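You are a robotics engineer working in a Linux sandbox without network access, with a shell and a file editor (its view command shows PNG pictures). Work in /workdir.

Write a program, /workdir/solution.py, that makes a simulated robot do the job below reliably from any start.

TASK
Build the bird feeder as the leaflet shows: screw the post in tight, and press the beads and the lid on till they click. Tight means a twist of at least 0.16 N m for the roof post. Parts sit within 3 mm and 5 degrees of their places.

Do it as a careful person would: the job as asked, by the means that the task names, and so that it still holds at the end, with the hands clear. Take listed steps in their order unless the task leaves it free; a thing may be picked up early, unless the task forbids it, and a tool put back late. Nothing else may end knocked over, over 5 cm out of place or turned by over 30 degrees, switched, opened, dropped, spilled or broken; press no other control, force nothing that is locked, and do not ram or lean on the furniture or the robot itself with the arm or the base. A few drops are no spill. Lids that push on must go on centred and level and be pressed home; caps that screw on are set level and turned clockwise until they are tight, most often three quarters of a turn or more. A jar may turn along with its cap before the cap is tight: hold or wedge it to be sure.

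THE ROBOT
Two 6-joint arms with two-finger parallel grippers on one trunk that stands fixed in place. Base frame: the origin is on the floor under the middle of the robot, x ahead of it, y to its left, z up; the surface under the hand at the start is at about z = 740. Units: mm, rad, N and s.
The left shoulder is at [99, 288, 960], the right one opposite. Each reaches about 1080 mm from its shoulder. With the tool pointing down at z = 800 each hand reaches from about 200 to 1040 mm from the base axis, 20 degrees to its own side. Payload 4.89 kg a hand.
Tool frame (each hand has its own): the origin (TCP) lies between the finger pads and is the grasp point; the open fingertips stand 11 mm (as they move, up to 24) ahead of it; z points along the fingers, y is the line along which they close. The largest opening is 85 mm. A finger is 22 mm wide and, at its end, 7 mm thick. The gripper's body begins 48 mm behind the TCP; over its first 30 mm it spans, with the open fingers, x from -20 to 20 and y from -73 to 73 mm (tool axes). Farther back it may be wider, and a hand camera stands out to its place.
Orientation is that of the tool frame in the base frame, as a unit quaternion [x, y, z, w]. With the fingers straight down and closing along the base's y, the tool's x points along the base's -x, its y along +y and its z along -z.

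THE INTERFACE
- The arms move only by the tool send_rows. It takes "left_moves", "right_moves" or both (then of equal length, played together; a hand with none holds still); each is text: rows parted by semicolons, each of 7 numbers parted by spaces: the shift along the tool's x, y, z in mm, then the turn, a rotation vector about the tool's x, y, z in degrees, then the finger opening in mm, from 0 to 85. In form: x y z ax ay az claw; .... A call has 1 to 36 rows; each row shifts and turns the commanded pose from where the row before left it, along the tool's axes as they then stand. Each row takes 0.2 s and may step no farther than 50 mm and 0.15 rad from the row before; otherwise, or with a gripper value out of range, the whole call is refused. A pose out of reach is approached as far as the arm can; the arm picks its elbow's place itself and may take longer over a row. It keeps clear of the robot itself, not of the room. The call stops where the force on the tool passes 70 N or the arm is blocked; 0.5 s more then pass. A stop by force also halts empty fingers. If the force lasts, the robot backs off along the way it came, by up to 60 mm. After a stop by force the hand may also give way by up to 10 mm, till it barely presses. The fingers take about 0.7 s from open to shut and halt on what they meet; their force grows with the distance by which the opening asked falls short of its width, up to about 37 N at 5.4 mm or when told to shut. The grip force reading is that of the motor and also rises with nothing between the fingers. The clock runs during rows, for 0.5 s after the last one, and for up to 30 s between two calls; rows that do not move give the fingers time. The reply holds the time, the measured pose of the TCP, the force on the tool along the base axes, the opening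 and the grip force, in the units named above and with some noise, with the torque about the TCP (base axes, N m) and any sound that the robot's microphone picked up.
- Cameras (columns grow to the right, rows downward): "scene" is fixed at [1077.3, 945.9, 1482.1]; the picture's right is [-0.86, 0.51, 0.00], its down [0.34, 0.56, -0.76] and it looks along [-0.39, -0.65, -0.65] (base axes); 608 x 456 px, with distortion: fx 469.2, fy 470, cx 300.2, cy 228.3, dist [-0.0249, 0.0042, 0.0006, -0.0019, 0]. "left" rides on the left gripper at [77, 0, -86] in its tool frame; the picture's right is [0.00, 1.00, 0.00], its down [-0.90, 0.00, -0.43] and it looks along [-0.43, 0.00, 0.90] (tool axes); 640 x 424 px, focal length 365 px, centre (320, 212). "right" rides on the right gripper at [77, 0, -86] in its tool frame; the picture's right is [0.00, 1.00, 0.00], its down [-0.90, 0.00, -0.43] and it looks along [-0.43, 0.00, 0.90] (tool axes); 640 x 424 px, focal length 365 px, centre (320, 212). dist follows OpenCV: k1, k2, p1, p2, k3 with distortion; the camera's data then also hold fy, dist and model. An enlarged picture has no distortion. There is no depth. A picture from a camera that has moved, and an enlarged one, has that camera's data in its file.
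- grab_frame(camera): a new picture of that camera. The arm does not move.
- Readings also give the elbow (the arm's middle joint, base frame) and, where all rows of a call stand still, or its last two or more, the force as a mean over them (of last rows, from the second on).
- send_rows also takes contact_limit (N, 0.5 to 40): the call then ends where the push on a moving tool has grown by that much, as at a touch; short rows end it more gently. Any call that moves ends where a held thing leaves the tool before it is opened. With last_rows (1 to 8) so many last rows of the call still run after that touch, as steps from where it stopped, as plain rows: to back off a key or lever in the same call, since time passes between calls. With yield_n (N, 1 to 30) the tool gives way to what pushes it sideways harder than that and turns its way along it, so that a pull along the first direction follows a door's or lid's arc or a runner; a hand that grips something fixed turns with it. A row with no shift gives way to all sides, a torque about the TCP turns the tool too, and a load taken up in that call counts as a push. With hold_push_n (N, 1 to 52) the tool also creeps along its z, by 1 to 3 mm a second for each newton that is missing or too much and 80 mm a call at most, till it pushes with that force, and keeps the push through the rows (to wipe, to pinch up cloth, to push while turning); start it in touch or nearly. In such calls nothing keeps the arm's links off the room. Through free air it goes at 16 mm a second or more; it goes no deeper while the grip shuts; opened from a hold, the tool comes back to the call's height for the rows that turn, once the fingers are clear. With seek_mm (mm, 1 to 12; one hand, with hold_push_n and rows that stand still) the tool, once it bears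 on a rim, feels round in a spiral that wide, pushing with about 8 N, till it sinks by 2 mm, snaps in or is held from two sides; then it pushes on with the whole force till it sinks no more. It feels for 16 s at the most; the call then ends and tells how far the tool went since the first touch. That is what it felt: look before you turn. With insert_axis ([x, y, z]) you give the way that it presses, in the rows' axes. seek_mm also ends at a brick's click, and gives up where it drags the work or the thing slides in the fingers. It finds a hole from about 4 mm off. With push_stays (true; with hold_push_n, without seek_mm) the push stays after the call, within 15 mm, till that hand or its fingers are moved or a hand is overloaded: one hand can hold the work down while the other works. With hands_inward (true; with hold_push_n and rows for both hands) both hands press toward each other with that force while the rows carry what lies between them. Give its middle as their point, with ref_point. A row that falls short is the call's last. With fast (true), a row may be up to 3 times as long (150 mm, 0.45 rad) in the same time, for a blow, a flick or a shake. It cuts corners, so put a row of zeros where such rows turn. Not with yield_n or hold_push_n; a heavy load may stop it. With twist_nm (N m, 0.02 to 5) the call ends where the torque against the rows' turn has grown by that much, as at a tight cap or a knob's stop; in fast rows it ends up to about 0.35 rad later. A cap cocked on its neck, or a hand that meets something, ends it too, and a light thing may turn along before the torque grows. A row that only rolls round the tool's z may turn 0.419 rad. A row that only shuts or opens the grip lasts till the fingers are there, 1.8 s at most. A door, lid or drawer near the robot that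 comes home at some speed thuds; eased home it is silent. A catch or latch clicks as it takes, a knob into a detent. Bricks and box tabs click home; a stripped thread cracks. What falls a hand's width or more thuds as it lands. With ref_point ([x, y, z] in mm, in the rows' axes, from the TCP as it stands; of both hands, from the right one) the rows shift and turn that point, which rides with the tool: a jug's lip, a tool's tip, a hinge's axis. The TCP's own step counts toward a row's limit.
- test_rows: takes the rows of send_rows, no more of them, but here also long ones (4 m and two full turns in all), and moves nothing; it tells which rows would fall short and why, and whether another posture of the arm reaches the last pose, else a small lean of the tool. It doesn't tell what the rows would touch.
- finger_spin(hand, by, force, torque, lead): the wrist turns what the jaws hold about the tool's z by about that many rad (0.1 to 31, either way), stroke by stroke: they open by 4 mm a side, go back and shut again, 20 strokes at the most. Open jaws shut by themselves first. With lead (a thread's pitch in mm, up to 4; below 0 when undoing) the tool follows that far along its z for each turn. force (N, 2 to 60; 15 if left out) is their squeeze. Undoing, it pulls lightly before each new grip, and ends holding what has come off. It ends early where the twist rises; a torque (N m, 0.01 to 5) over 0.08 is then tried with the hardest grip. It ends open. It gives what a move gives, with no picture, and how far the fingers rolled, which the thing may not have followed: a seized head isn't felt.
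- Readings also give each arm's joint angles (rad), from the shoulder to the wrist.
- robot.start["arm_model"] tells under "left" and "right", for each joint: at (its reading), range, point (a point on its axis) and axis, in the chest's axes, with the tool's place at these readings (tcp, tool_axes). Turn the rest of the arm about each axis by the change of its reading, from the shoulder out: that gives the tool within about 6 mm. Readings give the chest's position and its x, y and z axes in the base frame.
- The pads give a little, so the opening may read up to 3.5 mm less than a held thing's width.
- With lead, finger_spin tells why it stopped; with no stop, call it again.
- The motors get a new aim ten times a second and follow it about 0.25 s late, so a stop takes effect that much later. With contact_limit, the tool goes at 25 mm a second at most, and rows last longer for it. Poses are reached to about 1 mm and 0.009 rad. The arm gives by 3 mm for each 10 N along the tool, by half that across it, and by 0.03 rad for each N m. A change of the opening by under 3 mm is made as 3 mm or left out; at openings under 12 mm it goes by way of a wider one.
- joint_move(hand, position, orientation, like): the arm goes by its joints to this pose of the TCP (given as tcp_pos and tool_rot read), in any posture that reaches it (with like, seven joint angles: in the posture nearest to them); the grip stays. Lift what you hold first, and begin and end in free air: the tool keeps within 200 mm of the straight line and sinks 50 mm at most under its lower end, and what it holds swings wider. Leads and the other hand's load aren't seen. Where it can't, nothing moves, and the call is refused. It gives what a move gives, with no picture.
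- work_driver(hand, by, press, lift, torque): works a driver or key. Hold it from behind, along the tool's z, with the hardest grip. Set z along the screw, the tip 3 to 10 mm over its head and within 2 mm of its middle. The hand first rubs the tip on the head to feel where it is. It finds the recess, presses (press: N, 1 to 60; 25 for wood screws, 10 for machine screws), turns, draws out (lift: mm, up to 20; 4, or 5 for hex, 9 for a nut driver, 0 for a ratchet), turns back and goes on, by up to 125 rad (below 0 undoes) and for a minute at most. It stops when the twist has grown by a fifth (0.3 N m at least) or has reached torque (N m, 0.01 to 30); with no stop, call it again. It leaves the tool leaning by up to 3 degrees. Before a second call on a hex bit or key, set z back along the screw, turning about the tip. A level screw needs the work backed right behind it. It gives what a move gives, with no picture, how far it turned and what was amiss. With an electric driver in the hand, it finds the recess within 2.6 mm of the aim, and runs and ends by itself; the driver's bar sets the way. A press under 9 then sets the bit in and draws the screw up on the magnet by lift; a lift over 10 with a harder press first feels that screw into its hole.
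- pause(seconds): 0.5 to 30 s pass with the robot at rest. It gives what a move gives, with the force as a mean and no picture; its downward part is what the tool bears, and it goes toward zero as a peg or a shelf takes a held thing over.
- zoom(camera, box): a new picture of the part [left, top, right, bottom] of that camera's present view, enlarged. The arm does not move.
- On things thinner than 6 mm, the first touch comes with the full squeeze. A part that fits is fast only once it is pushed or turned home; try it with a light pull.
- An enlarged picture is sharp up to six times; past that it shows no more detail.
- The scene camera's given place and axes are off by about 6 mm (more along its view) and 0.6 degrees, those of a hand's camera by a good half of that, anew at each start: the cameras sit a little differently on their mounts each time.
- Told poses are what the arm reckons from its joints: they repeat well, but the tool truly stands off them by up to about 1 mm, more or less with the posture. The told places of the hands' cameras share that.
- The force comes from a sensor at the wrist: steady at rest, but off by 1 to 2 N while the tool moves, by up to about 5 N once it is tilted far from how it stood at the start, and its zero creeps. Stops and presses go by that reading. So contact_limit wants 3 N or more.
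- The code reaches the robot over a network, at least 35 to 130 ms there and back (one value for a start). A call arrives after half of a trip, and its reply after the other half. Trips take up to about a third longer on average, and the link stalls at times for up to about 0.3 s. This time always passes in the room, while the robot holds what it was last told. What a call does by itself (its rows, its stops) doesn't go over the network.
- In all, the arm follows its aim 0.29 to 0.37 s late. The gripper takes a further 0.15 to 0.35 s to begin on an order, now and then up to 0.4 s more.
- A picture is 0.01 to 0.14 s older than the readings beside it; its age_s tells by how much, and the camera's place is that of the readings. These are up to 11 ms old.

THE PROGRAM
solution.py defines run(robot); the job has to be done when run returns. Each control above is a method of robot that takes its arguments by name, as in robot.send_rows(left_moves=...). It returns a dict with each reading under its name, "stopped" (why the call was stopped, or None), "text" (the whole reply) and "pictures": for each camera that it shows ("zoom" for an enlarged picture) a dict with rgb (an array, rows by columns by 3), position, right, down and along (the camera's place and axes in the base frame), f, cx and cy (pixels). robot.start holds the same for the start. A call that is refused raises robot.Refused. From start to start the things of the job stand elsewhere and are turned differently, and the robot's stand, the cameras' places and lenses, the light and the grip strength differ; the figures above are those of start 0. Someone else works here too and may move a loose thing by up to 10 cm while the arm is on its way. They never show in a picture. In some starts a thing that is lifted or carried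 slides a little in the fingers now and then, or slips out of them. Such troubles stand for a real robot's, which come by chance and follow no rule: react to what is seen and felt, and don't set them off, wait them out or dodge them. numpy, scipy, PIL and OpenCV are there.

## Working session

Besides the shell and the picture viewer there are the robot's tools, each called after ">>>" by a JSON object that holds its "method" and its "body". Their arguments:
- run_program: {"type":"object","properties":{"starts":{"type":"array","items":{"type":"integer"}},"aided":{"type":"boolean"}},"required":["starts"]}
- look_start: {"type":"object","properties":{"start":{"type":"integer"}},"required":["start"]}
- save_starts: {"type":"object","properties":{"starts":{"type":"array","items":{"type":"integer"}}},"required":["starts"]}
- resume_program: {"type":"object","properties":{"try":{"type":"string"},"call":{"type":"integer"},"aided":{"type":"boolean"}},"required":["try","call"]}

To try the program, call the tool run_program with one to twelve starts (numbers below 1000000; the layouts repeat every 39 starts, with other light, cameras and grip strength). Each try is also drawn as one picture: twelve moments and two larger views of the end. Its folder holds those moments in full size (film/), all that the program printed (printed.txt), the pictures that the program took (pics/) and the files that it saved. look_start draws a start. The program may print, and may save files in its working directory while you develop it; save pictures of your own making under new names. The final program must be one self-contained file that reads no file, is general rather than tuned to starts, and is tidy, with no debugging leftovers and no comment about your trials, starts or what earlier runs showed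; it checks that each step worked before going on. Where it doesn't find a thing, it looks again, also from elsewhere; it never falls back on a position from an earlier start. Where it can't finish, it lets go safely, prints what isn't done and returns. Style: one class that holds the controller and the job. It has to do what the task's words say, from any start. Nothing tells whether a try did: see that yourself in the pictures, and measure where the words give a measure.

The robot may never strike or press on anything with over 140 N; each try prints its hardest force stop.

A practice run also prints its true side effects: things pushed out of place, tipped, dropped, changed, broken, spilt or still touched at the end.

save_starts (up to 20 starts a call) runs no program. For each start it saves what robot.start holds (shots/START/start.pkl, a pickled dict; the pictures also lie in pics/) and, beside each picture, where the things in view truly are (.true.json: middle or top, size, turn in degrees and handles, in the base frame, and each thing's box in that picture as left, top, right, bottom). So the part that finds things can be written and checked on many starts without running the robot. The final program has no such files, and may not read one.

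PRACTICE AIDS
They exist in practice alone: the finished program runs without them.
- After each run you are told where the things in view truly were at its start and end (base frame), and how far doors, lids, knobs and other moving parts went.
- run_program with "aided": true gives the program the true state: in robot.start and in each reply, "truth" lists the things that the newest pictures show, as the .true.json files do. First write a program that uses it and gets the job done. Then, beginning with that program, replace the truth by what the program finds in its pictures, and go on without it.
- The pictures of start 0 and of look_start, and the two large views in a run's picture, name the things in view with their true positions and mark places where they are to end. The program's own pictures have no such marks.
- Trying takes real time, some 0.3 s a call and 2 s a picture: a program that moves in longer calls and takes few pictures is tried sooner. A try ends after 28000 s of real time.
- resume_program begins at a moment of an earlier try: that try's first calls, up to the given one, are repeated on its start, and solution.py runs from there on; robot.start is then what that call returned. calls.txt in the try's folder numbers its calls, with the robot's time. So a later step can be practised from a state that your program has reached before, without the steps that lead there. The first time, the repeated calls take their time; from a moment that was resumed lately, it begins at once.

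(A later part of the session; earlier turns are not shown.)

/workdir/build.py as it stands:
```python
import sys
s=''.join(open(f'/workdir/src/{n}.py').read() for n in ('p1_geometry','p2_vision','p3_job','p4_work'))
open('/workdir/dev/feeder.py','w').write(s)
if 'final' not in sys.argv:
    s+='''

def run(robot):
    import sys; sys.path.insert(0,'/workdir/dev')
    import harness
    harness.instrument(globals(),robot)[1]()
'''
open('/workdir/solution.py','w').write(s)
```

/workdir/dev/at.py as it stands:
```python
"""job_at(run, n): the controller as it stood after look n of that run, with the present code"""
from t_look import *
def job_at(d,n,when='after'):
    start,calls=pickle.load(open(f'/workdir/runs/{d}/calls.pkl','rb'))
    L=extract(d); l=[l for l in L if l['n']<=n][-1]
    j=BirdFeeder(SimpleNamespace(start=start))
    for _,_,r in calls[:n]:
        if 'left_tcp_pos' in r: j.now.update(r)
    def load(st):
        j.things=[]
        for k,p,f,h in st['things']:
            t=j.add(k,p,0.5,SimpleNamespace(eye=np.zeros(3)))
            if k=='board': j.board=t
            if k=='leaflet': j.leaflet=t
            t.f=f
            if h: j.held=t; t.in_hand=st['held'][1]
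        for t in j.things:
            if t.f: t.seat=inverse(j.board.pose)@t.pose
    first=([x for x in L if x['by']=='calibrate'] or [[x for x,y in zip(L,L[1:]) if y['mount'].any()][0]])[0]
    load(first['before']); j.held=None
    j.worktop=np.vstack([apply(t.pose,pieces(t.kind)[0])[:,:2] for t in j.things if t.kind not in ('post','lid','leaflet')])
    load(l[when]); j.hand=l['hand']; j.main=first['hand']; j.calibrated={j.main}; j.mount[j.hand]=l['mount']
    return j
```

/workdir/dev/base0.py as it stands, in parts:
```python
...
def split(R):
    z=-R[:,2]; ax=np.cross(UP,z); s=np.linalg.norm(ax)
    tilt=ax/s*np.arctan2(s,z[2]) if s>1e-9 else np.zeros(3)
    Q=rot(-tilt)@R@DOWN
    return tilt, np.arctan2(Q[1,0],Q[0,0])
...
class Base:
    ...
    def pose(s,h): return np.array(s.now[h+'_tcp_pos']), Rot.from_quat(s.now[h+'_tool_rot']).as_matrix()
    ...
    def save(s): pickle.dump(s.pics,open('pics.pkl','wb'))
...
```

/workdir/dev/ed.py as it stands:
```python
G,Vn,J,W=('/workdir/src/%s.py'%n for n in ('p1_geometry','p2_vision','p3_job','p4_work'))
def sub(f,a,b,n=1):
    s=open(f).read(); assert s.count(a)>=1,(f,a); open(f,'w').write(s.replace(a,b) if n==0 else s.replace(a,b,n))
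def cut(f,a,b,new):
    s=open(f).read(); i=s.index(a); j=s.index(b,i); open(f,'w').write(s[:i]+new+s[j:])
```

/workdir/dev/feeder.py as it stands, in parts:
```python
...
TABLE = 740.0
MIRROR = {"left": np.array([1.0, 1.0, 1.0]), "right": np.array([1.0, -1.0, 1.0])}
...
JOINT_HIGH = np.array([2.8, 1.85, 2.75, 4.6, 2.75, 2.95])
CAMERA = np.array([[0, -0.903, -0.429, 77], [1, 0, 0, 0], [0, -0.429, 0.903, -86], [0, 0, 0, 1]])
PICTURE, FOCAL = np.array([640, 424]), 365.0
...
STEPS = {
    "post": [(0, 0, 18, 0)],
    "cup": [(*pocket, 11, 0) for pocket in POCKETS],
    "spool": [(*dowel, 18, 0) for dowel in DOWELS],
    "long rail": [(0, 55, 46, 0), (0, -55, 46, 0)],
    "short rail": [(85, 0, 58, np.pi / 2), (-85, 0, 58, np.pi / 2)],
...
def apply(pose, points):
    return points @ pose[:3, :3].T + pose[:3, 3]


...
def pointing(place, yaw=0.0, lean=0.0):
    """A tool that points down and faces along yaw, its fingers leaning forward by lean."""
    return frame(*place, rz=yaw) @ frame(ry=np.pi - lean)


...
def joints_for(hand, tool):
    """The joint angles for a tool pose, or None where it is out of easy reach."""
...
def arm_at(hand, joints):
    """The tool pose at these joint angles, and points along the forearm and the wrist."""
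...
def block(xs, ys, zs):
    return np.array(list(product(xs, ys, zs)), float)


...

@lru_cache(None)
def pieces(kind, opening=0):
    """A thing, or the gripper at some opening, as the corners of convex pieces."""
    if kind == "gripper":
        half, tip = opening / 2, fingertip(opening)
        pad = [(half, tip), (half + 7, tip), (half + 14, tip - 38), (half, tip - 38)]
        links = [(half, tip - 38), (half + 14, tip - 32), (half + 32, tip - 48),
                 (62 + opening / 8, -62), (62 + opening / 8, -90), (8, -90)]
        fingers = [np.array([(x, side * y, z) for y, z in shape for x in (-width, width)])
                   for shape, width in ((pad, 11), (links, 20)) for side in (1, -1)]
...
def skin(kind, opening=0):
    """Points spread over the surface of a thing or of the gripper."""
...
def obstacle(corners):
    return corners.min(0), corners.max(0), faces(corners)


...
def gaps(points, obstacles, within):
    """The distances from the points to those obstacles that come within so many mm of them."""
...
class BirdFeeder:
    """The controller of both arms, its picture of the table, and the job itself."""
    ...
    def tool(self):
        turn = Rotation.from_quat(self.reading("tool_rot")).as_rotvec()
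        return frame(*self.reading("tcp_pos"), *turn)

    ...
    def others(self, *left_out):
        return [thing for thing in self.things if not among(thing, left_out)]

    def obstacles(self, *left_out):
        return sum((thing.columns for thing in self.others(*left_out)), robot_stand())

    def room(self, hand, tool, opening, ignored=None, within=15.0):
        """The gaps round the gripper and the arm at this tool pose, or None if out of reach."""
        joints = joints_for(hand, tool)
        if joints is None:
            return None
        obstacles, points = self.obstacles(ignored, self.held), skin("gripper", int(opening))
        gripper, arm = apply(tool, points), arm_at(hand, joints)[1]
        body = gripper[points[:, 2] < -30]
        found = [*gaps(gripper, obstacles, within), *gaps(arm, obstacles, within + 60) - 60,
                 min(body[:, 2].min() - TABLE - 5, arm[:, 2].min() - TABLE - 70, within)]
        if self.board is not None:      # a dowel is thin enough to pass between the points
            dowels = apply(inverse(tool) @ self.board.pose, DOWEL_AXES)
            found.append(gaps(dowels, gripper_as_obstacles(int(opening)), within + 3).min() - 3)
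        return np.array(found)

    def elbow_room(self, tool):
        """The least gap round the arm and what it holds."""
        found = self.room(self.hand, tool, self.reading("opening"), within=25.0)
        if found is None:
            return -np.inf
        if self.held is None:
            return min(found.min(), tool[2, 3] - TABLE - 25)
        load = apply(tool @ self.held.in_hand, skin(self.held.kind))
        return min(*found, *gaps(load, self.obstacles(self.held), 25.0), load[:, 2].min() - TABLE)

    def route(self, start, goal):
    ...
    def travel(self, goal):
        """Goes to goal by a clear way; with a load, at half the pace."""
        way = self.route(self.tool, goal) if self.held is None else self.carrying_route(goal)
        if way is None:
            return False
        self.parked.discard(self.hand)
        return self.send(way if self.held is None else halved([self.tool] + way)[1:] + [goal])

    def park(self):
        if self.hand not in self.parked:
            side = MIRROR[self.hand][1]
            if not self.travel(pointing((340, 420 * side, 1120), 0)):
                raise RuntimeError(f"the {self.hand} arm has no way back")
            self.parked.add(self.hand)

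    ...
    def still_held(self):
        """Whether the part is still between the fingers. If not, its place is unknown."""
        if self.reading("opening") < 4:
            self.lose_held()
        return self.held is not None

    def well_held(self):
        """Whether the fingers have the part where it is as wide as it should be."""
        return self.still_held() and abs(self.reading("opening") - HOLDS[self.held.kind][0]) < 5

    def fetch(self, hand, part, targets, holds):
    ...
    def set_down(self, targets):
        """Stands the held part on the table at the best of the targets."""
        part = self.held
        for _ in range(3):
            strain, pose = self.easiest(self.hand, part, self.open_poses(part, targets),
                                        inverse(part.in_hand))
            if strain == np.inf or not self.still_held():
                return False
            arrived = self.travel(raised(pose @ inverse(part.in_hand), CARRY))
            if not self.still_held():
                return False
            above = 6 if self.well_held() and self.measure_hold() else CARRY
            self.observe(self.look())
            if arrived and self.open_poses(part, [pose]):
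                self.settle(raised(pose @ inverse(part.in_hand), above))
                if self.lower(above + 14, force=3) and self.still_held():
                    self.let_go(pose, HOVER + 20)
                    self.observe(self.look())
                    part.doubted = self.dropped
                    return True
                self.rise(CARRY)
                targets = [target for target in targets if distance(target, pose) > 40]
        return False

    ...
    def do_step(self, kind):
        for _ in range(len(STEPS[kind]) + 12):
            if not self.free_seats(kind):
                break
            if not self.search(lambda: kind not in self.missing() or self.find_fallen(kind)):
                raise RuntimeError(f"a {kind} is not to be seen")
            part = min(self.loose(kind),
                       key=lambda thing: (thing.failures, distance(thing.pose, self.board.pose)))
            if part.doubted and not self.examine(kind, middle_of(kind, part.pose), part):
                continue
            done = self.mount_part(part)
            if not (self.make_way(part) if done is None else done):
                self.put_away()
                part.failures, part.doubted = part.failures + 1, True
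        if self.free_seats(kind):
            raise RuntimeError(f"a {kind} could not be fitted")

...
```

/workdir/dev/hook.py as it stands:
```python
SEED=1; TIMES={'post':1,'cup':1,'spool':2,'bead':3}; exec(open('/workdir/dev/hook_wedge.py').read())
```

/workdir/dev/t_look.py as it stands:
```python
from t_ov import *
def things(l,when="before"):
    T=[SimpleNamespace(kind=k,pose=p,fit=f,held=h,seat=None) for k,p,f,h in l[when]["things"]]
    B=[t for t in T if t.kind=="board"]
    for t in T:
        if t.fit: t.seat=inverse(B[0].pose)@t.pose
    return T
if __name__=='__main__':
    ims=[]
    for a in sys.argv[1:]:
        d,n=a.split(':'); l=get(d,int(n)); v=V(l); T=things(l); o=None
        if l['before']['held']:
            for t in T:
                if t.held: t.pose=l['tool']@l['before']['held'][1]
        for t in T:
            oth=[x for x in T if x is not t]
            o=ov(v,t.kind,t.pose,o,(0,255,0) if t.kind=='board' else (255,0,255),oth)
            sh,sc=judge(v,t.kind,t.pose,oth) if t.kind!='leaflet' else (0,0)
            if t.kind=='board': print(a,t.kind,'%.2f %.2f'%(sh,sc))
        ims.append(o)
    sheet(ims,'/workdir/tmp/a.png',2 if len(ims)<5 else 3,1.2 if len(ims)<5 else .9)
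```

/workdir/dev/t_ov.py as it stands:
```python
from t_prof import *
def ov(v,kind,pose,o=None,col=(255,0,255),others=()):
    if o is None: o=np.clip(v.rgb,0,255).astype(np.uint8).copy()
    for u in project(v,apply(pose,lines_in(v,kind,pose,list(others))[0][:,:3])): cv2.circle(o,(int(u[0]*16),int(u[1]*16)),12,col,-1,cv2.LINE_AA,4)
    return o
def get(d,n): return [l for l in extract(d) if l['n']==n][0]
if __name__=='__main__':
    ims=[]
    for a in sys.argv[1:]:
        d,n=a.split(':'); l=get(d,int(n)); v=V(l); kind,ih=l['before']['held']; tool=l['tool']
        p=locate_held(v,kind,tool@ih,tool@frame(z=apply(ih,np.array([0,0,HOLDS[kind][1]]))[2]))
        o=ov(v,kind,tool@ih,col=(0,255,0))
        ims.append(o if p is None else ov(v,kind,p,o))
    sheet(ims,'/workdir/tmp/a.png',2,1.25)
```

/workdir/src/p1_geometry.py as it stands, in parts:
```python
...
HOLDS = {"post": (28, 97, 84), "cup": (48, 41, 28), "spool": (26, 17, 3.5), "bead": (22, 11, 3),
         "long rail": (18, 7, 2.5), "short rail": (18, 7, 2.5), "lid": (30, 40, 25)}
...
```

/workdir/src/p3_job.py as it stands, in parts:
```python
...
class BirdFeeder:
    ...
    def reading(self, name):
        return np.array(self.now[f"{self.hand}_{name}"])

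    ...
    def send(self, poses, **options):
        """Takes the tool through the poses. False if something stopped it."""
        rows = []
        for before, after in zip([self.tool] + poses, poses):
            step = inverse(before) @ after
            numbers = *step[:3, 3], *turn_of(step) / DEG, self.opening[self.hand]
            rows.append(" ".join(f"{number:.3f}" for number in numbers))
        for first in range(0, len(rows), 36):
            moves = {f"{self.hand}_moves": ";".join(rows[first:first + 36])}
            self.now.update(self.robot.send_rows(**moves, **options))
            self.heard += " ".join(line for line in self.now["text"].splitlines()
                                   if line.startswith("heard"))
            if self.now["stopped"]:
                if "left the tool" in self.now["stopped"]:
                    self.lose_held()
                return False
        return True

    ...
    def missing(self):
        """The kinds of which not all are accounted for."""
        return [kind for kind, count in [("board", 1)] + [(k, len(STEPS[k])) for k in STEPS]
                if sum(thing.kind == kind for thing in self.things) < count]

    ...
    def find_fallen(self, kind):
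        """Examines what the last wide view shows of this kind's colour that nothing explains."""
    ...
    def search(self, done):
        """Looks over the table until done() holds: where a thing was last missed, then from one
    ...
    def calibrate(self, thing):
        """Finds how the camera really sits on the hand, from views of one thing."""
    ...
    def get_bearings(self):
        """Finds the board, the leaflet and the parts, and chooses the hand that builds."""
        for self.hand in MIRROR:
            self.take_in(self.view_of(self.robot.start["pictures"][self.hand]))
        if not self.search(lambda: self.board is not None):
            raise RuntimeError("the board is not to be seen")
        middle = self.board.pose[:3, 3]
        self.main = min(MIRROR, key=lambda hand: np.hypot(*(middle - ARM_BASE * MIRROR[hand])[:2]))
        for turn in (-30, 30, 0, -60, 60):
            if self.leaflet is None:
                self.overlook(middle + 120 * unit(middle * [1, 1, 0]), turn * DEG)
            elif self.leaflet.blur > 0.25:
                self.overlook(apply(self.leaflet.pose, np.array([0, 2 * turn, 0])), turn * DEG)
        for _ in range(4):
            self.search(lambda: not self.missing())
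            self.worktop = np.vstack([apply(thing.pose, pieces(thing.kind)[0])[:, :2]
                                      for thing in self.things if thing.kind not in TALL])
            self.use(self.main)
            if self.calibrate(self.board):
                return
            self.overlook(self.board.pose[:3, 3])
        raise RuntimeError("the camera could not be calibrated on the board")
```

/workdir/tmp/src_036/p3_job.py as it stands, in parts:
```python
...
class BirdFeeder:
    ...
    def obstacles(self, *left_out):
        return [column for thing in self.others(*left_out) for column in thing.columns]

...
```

```bash
cd /workdir; awk '/#62 /{exit} {print}' runs/038_start61/log.txt | grep -E ">add|>forget|grab_frame|zoom|   T " | grep -E "rail|#" | cut -c1-80 | tr '\n' ';' | sed 's/  */ /g' | cut -c1-2500; cd dev; python3 - <<'E'
from at import *
j=job_at('038_start61',54)
for t in j.things:
    if 'rail' in t.kind: print(t.kind,t.pose[:3,3].round(),np.degrees(np.arctan2(t.pose[1,0],t.pose[0,0])).round())
s,c=pickle.load(open('../runs/038_start61/calls.pkl','rb'))
from PIL import Image
ims=[list(c[n-1][2]['pictures'].values())[0]['rgb'] for n in (47,54)]
Image.fromarray(np.hstack(ims)).save('../tmp/m.png')
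E
```

```text
 >add short rail <519.0 -25.1 740.0 y-213.0 t0.0> 2.49 view; >add short rail <460.5 -69.1 740.0 y-210.6 t0.0> 2.35 view; >add long rail <502.8 80.1 740.0 y-45.8 t0.0> 2.45 view; >add long rail <536.5 109.6 740.0 y-41.8 t0.0> 2.53 view; #3 grab_frame; #5 grab_frame; #7 grab_frame; #9 grab_frame; #11 grab_frame; #13 grab_frame; #15 grab_frame; #17 grab_frame; #19 grab_frame; >forget long rail<500.1 87.7 740.0 y-45.0 t0.0>; >forget long rail<544.2 113.3 740.0 y-41.9 t0.0>; #21 grab_frame; #23 grab_frame; #25 grab_frame; T short rail<517.4 -15.3 740.0 y-212.0 t0.0> 3.36; T short rail<459.5 -59.0 740.0 y-210.0 t0.0> 3.30; #27 grab_frame; #38 grab_frame; #40 zoom; #42 zoom; #44 zoom; #47 grab_frame; #53 grab_frame; #54 grab_frame;
short rail [519. -25. 740.] 148.0
short rail [459. -70. 740.] 150.0
```

View /workdir/tmp/m.png

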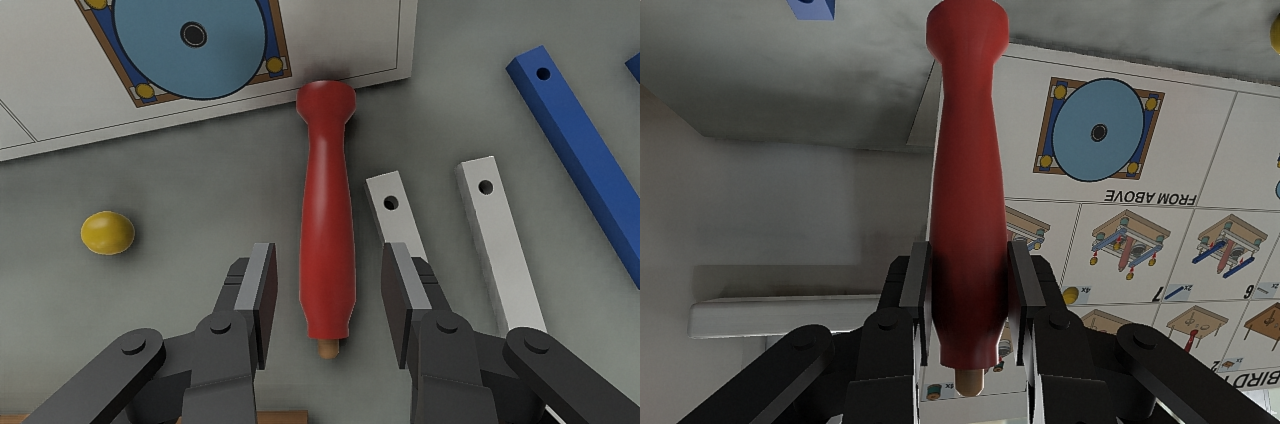

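```bash
cd /workdir/dev; cat t_look.py | head -50; sed -n 1,70p ../runs/038_start61/log.txt | cut -c1-130 | grep -v ">add\|>park"
```

```text
from t_ov import *
def things(l,when="before"):
    T=[SimpleNamespace(kind=k,pose=p,fit=f,held=h,seat=None) for k,p,f,h in l[when]["things"]]
    B=[t for t in T if t.kind=="board"]
    for t in T:
        if t.fit: t.seat=inverse(B[0].pose)@t.pose
    return T
if __name__=='__main__':
    ims=[]
    for a in sys.argv[1:]:
        d,n=a.split(':'); l=get(d,int(n)); v=V(l); T=things(l); o=None
        if l['before']['held']:
            for t in T:
                if t.held: t.pose=l['tool']@l['before']['held'][1]
        for t in T:
            oth=[x for x in T if x is not t]
            o=ov(v,t.kind,t.pose,o,(0,255,0) if t.kind=='board' else (255,0,255),oth)
            sh,sc=judge(v,t.kind,t.pose,oth) if t.kind!='leaflet' else (0,0)
            if t.kind=='board': print(a,t.kind,'%.2f %.2f'%(sh,sc))
        ims.append(o)
    sheet(ims,'/workdir/tmp/a.png',2 if len(ims)<5 else 3,1.2 if len(ims)<5 else .9)
>get_bearings
 >search f
 <search True #0 (0.0s)
 >overlook [735.4, 333.71, 740.0] -0.52
   #1 r t8 n19  p[340.1, -419.3, 1119.6] F[0.2, 0.4, -0.1] T0.01 o85.2 
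  #2 l t11 n11  p[614.1, 426.2, 1082.3] F[-0.2, -0.4, 0.2] T0.0 o85.2 
  #3 grab_frame
  >forget bead<959.3 15.0 740.0 y0.0 t0.0>
 >overlook [735.4, 333.71, 740.0] 0.52
  #4 l t16 n14  p[594.2, 274.9, 1081.9] F[0.4, -0.2, -0.2] T0.03 o85.2 
  #5 grab_frame
 >overlook [782.62, 132.04, 740.0] 0.00
  #6 l t21 n11  p[641.2, 188.4, 1082.6] F[-0.2, -0.2, 0.2] T0.03 o85.2 
  #7 grab_frame
 >search f
  >overlook [959.3, 14.97, 740.0] 0 480
   #8 l t26 n11  p[820.3, 78.2, 1082.6] F[-0.4, -0.5, 0.2] T0.02 o85.2 
   #9 grab_frame
  >overlook [812.27, 607.41, 740.0] 0 480
   #10 l t31 n19  p[663.4, 570.8, 1081.8] F[0.0, -0.7, -0.1] T0.03 o85.2 
   #11 grab_frame
  >overlook [383.57, 191.6, 740.0] 0 480
   #12 l t38 n19  p[258.4, 280.3, 1082.8] F[-0.4, -1.0, 0.4] T0.05 o85.2 
   #13 grab_frame
 <search True #13 (4.7s)
 >calibrate board<620.1 293.1 740.0 y34.0 t0.0>
  #14 l t44 n16  p[582.4, 300.4, 972.1] F[0.0, -0.2, -0.1] T0.01 o85.2 
  #15 grab_frame
  #16 l t50 n22  p[619.5, 283.8, 851.1] F[-0.3, -0.1, 0.2] T0.01 o85.2 
  #17 grab_frame
  #18 l t54 n12  p[602.0, 375.4, 921.9] F[-0.6, -1.0, -0.1] T0.05 o85.2 
  #19 grab_frame
  >forget long rail<500.1 87.7 740.0 y-45.0 t0.0>
  >forget long rail<544.2 113.3 740.0 y-41.9 t0.0>
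  #20 l t59 n17  p[659.6, 281.1, 835.9] F[0.1, 0.8, 0.3] T0.04 o85.2 
  #21 grab_frame
  #22 l t64 n17  p[558.9, 220.8, 923.1] F[0.7, -0.2, 0.1] T0.03 o85.2 
  #23 grab_frame
  #24 l t69 n13  p[618.9, 293.0, 850.4] F[-0.1, 0.0, 0.0] T0.0 o85.2 
  #25 grab_frame
 <calibrate True [-2.22, 3.04, -1.33, -0.22, -0.38, 0.44, -0.08]board<624.3 285.0 740.0 y33.6 t0.0> (5.6s)
<get_bearings None  
   T board<624.3 285.0 740.0 y33.6 t0.0> 1.14
```

```bash
cd /workdir/dev; cat > t_miss.py <<'E'
import glob,pickle,collections,sys
from feeder import STEPS
for d in sorted(sum((glob.glob(f'/workdir/runs/{a}_*') for a in sys.argv[1:]),[])):
    L=pickle.load(open(d+'/states.pkl','rb')); out=[]; cur={}
    for l in L:
        if l['by']!='fetch': continue
        c=collections.Counter(t[0] for t in l['after']['things'])
        for k in list(STEPS)+['leaflet']:
            n=len(STEPS.get(k,[0]))
            if c[k]!=n: cur.setdefault((k,c[k]-n),[]).append(l['n'])
    print(d[-12:],'; '.join('%s%+d %d-%d(%d)'%(*k,v[0],v[-1],len(v)) for k,v in cur.items()))
E
python3 t_miss.py 035 036 038 042
```

```text
035_start131 lid-1 405-420(2)
/035_start14 
035_start170 cup-1 362-362(1)
035_start209 spool-1 35-190(5); long rail-1 35-190(7)
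/035_start81 long rail-1 232-232(1)
/035_start90 spool-1 145-145(1)
/035_start92 
/035_start93 lid-1 363-363(1)
/036_start20 
/036_start21 
/036_start22 cup-1 109-109(1)
/036_start23 
/036_start24 spool-1 176-176(1)
/036_start25 cup-1 108-108(1); lid-1 398-398(1)
/036_start26 long rail-1 31-200(9); bead-1 335-335(1)
/036_start39 lid-1 370-370(1)
/036_start40 bead-1 308-308(1)
/036_start43 
/036_start45 bead-1 283-283(1)
/036_start50 short rail-1 145-176(3); bead-1 288-288(1)
/038_start59 post-1 80-80(1); cup-1 179-179(1); spool-1 268-410(3); long rail-1 505-505(1); short rail-1 549-564(2); bead-1 601-662(3); lid-1 846-846(1)
/038_start60 post-1 61-61(1); cup-1 217-217(1); spool-1 287-306(2); bead-1 517-517(1)
/038_start61 post-1 27-27(1); long rail-2 27-121(5); long rail-1 144-509(10); cup-1 227-227(1); spool-1 321-382(2); bead-1 574-716(4)
/038_start63 post-1 52-52(1); cup+1 92-92(1); cup-1 160-281(5); spool-1 309-329(2); bead-1 537-620(3)
/042_start60 post-1 56-56(1); cup-1 249-249(1); spool-1 360-403(2); bead-1 589-643(3)
/042_start62 post-1 47-47(1); cup-1 191-191(1); spool-1 260-320(2); bead-1 554-592(3)
/042_start64 post-1 59-59(1); cup-1 165-165(1); spool-1 246-265(2); bead-1 413-529(4)
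/042_start65 long rail-1 29-241(10); post-1 43-43(1); cup-1 152-152(1); spool-1 228-241(2); bead-1 453-577(3)
```

```bash
cd /workdir/dev; python3 - <<'E'
from ed import *
sub(J,'''            if self.calibrate(self.board):
                return
''','''            if self.calibrate(self.board):
                self.search(lambda: not self.missing())
                return
''')
sub(W,'''            if not self.search(lambda: kind not in self.missing() or self.find_fallen(kind)):''','''            self.search(lambda: self.overview is not None or not self.missing())
            if not self.search(lambda: kind not in self.missing() or self.find_fallen(kind)):''')
sub(W,'''        return self.still_held() and abs(self.reading("opening") - HOLDS[self.held.kind][0]) < 5
''','''        if not self.still_held():
            return False
        width = HOLDS[self.held.kind][0]
        return abs(self.reading("opening") - width) < max(5, width / 5)
''')
E
cd ..;  f(){ awk -v a="#$2 " -v b="#$3 " 'index($0,a)&&!s{s=1} s{print} s&&index($0,b){exit}' runs/$1/log.txt | grep -v "lose_held\|>add\|>park\|>forget\|can_seat\|<plan None\|<fetch None\|put_away\|search\|zoom\|grab_frame\|>fetch" | sed -E 's/stopped in row ([0-9]+).*/STOP\1/' | cut -c1-${W:-150}; }; for r in 60 62 64 65; do echo == $r; grep -E "FORCED|left the tool|<nudge|<tip_over|<clear_round|<set_down False|<examine False|<rearrange (None|False)|<mount_part False|take_aim False|measure_hold False|in_place False|press_home False" runs/042_start$r/log.txt | sed -E 's/ +/ /g; s/\([0-9.]+s\)//; s/left the tool //; s/ l t.*/ slip/' | cut -c1-34 | tr '\n' ';' | cut -c1-1500; echo; done; f 036_start23 250 272 | grep -v ">plan"
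```

```text
== 60
 FORCED post by board [802. 255. 7; <mount_part False #66 ; <rearrange None #74 ; <clear_round True #87 ; <rearrange None #87 ; <clear_round True #101 ; <rearrange None #101 ; <clear_round True #117 ; <rearrange None #117 ; <clear_round None #117 ; <nudge True #122 ; <rearrange None #130 ; <clear_round None #130 ; <nudge True #135 ; <rearrange None #143 ; <rearrange None #143 ; <clear_round None #143 ; <nudge True #148 ; FORCED cup by board [727. -2. 761; <mount_part False #258 ; <measure_hold False cup d[0.0, 0.; FORCED spool by board [765. 235. ; <mount_part False #369 ; FORCED spool by board [707. 243. ; <mount_part False #413 ; FORCED bead by board [752. 249. 7; <mount_part False #598 ; FORCED bead by leaflet [693. -95.; <mount_part False #639 ; FORCED bead by leaflet [932. 158.; <mount_part False #652 ;

== 62
 FORCED post by leaflet [870. 181.; <mount_part False #56 ; <rearrange None #64 ; <clear_round True #78 ; FORCED cup by leaflet [692. -55. ; <mount_part False #200 ; FORCED spool by leaflet [813. 52.; <mount_part False #269 ; FORCED spool by leaflet [820. 57.; <mount_part False #329 ; <measure_hold False spool d[0.0, ; <rearrange None #500 ; <clear_round True #516 ; <rearrange None #516 ; <clear_round None #516 ; <nudge True #521 ; FORCED bead by leaflet [ 651. -11; <mount_part False #563 ; FORCED bead by leaflet [890. 120.; <mount_part False #582 ; FORCED bead by leaflet [927. 156.; <mount_part False #601 ;

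== 64
 FORCED post by board [736. 462. 7; <mount_part False #68 ; FORCED cup by board [863. 336. 76; <mount_part False #174 ; FORCED spool by board [633. 282. ; <mount_part False #255 ; FORCED spool by board [602. 230. ; <mount_part False #274 ; FORCED bead by board [674. 321. 7; <mount_part False #423 ; FORCED bead by board [689. 339. 7; <mount_part False #484 ; #499 slip; <set_down False #499 ; <rearrange False #499 ; FORCED bead by board [749. 407. 7; <mount_part False #538 ;

== 65
 FORCED post by leaflet [738. -10.; <mount_part False #53 ; FORCED cup by board [788. 299. 76; <mount_part False #161 ; FORCED spool by board [727. 323. ; <mount_part False #237 ; FORCED spool by board [656. 258. ; <mount_part False #250 ; <mount_part False #322 ; FORCED bead by board [683. 278. 7; <mount_part False #462 ; FORCED bead by leaflet [927. 139.; <mount_part False #523 ; FORCED bead by board [693. 287. 7; <mount_part False #587 ;

  #250 l t708 n4  p[604.4, 100.0, 882.7] F[-0.6, 0.2, 0.8] T0.03 o27.9 
  >in_place short rail<620.3 83.7 798.0 y-45.3 t0.0>
  <in_place True board<681.0 143.6 740.0 y44.6 t0.0> (1.2s)
 <mount_part True #251 (3.8s)
 >examine short rail [565.27, 170.46, 746.0] short rail<565.3 170.5 740.0 y45.5 t0.0>
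  #252 l t713 n9  p[523.6, 191.0, 883.2] F[0.0, -1.3, 1.4] T0.06 o84.9 
  #254 l t718 n21  p[560.0, 124.0, 883.4] F[-0.2, -0.1, 0.6] T-0.01 o84.9 
  #256 l t726 n36  p[599.2, 203.3, 883.2] F[-0.9, -0.5, 0.4] T0.02 o84.9 
 <examine True #257 short rail [565, 170, 746] t0 (18.1s)
 >mount_part short rail<565.2 170.4 740.0 y45.5 t0.0>
 <mount_part None #257 (0.1s)
 >make_way short rail<565.2 170.4 740.0 y45.5 t0.0>
  >rearrange short rail<565.2 170.4 740.0 y45.5 t0.0>
  <rearrange None #257 (0.9s)
  >clear_round short rail<565.2 170.4 740.0 y45.5 t0.0>
   >rearrange bead<508.1 219.6 740.0 y0.0 t0.0>
     <plan [<508.1 219.6 740.0 y-15.0 t0.0>,<-0.0 0.0 27.0 y0.0 t180.0>] #257 (0.4s)
     #258 l t754 n23  p[507.6, 219.4, 821.8] F[-0.4, -0.8, 1.2] T0.01 o32.1 
     #260 l t758 n11 {'contact_limit': 6} p[508.6, 219.3, 767.2] F[-0.3, 0.4, 1.0] T0.03 o32.1 
     #261 l t760 n1  p[508.6, 219.3, 767.1] F[-0.2, 0.3, 0.8] T0.04 o21.9 
     #262 l t761 n3  p[508.6, 219.4, 807.3] F[-0.4, -0.1, -0.3] T-0.01 o21.9 
    <fetch True #262 (0.9s)
    >set_down [8]
     #263 l t766 n19  p[602.7, 316.9, 807.2] F[-0.2, 0.1, 0.3] T0.02 o21.9 
     >measure_hold
     <measure_hold True bead d[-0.01, -0.14, -0.0] rot[0.0, -0.0, 0.0] (0.2s)
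     #266 l t769 n5  p[603.0, 316.5, 773.3] F[0.1, -0.4, 1.2] T0.03 o21.9 
     #267 l t771 n21 {'contact_limit': 3} p[603.6, 316.5, 767.2] F[-0.3, -0.3, 1.4] T0.03 o21.9 STOP10
     #268 l t773 n1  p[603.6, 316.5, 767.2] F[-0.5, -0.2, 0.7] T0.03 o32.1 
     #269 l t774 n4  p[603.2, 316.7, 842.3] F[-0.1, 0.2, 0.5] T0.02 o32.1 
    <set_down True #270 (2.1s)
   <rearrange True #270 (5.6s)
  <clear_round True #270 (5.6s)
 <make_way True #270 (6.5s)
 >mount_part short rail<564.8 170.5 740.0 y45.5 t0.0>
 <mount_part None #270 (0.1s)
 >make_way short rail<564.8 170.5 740.0 y45.5 t0.0>
  >rearrange short rail<564.8 170.5 740.0 y45.5 t0.0>
  <rearrange None #270 (0.9s)
  >clear_round short rail<564.8 170.5 740.0 y45.5 t0.0>
  <clear_round None #270 (0.0s)
  >nudge short rail<564.8 170.5 740.0 y45.5 t0.0>
   #271 l t779 n12  p[624.1, 230.0, 821.4] F[-0.2, 0.2, 1.5] T0.03 o32.1 
   #272 l t781 n1  p[624.1, 230.0, 821.3] F[-0.3, 0.2, 1.5] T0.03 o0.0 
```

```bash
cd /workdir/dev; python3 - <<'E'
from feeder import *
J=np.load('../tmp/allj.npy'); S=J[np.unique((J[:,:6]/.06).round(),axis=0,return_index=True)[1]]
park=pointing((340,-420,1120),0); q=joints_for('right',park); tool,sp=arm_at('right',q); print(q.round(2),sp.round())
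C=np.vstack(pieces('gripper',85))
pts=np.vstack([apply(tool,C),(sp[:,None]+block((-45,45),(-45,45),(-45,45))).reshape(-1,3)]); ob=[obstacle(pts)]; print(pts.min(0).round(),pts.max(0).round())
D=[]
for x in S:
    t,s=arm_at('left',x[:6]); D.append([gaps(apply(t,C),ob,400).min(),gaps(s,ob,400).min()-60])
D=np.array(D); print(np.percentile(D,[0,.1,1,5],axis=0).round()); 
for i in (0,1): print(arm_at('left',S[D[:,i].argmin(),:6])[0][:3,3].round())
E
```

```text
[-0.5  -0.61  2.04  1.44  1.57 -0.5 ] [[  18. -397. 1335.]
 [ 103. -443. 1349.]
 [ 188. -490. 1362.]
 [ 220. -431. 1362.]
 [ 252. -372. 1362.]
 [ 340. -420. 1362.]]
[ -27. -535. 1110.] [ 392. -327. 1407.]
[[155. 130.]
 [202. 172.]
 [282. 257.]
 [348. 331.]]
[ 466. -182.  861.]
[ 465. -186.  807.]
```

```bash
cd /workdir/dev; python3 - <<'E'
from ed import *
cut(G,'''@lru_cache(None)
def robot_stand''','''@lru_cache(None)
def gripper_as_obstacles''','''@lru_cache(None)
def rest_of_robot(hand):
    """What a hand has to keep clear of: the arms' plate, its mast, and the other arm, parked."""
    return [obstacle(block(*extent) * MIRROR[hand])
            for extent in (((-80, 195), (-560, 560), (0, 815)), ((-100, 10), (-50, 50), (0, 1500)),
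                           ((-220, 410), (-560, -310), (1090, 1450)))]


''')
sub(J,"        return sum((thing.columns for thing in self.others(*left_out)), robot_stand())","        return [column for thing in self.others(*left_out) for column in thing.columns]")
sub(J,'''        obstacles, points = self.obstacles(ignored, self.held), skin("gripper", int(opening))
''','''        obstacles = self.obstacles(ignored, self.held) + rest_of_robot(hand)
        points = skin("gripper", int(opening))
''')
sub(J,'''        return min(*found, *gaps(load, self.obstacles(self.held), 25.0), load[:, 2].min() - TABLE)
''','''        obstacles = self.obstacles(self.held) + rest_of_robot(self.hand)
        return min(*found, *gaps(load, obstacles, 25.0), load[:, 2].min() - TABLE)
''')
sub(J,'''            side = MIRROR[self.hand][1]
            if not self.travel(pointing((340, 420 * side, 1120), 0)):''','''            if not self.travel(pointing(PARKING * MIRROR[self.hand])):''')
sub(G,'''CAMERA = np.array''','''PARKING = np.array([340.0, 420.0, 1120.0])
CAMERA = np.array''')
E
cd ..; python3 build.py; cd dev; python3 - <<'E'
from feeder import *
import pickle,glob
# start poses of all saved starts: reachable and clear?
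w=[]
for f in sorted(glob.glob('/workdir/shots/*/start.pkl')):
    s=pickle.load(open(f,'rb')); j=BirdFeeder(SimpleNamespace(start=s))
    for j.hand in MIRROR:
        r=j.room(j.hand,j.tool,85,within=200.)
        w.append((-999 if r is None else r.min().round(),f.split('/')[-2],j.hand,j.tool[:3,3].round().tolist()))
print(len(w),sorted(w)[:6])
E
```

```text
40 [(np.float64(188.0), '13', 'right', [559.0, 48.0, 1030.0]), (np.float64(200.0), '0', 'left', [585.0, 436.0, 1032.0]), (np.float64(200.0), '0', 'right', [552.0, -96.0, 1056.0]), (np.float64(200.0), '1', 'left', [501.0, 361.0, 1074.0]), (np.float64(200.0), '1', 'right', [541.0, -147.0, 1079.0]), (np.float64(200.0), '10', 'left', [632.0, 450.0, 1050.0])]
```

```bash
cd /workdir; rm -f dev/hook.py; python3 build.py; rm -rf tmp/src_043; cp -r src tmp/src_043; df -h /workdir | tail -1
```

```text
/dev/vda        252G   17G   65G  21% /
```

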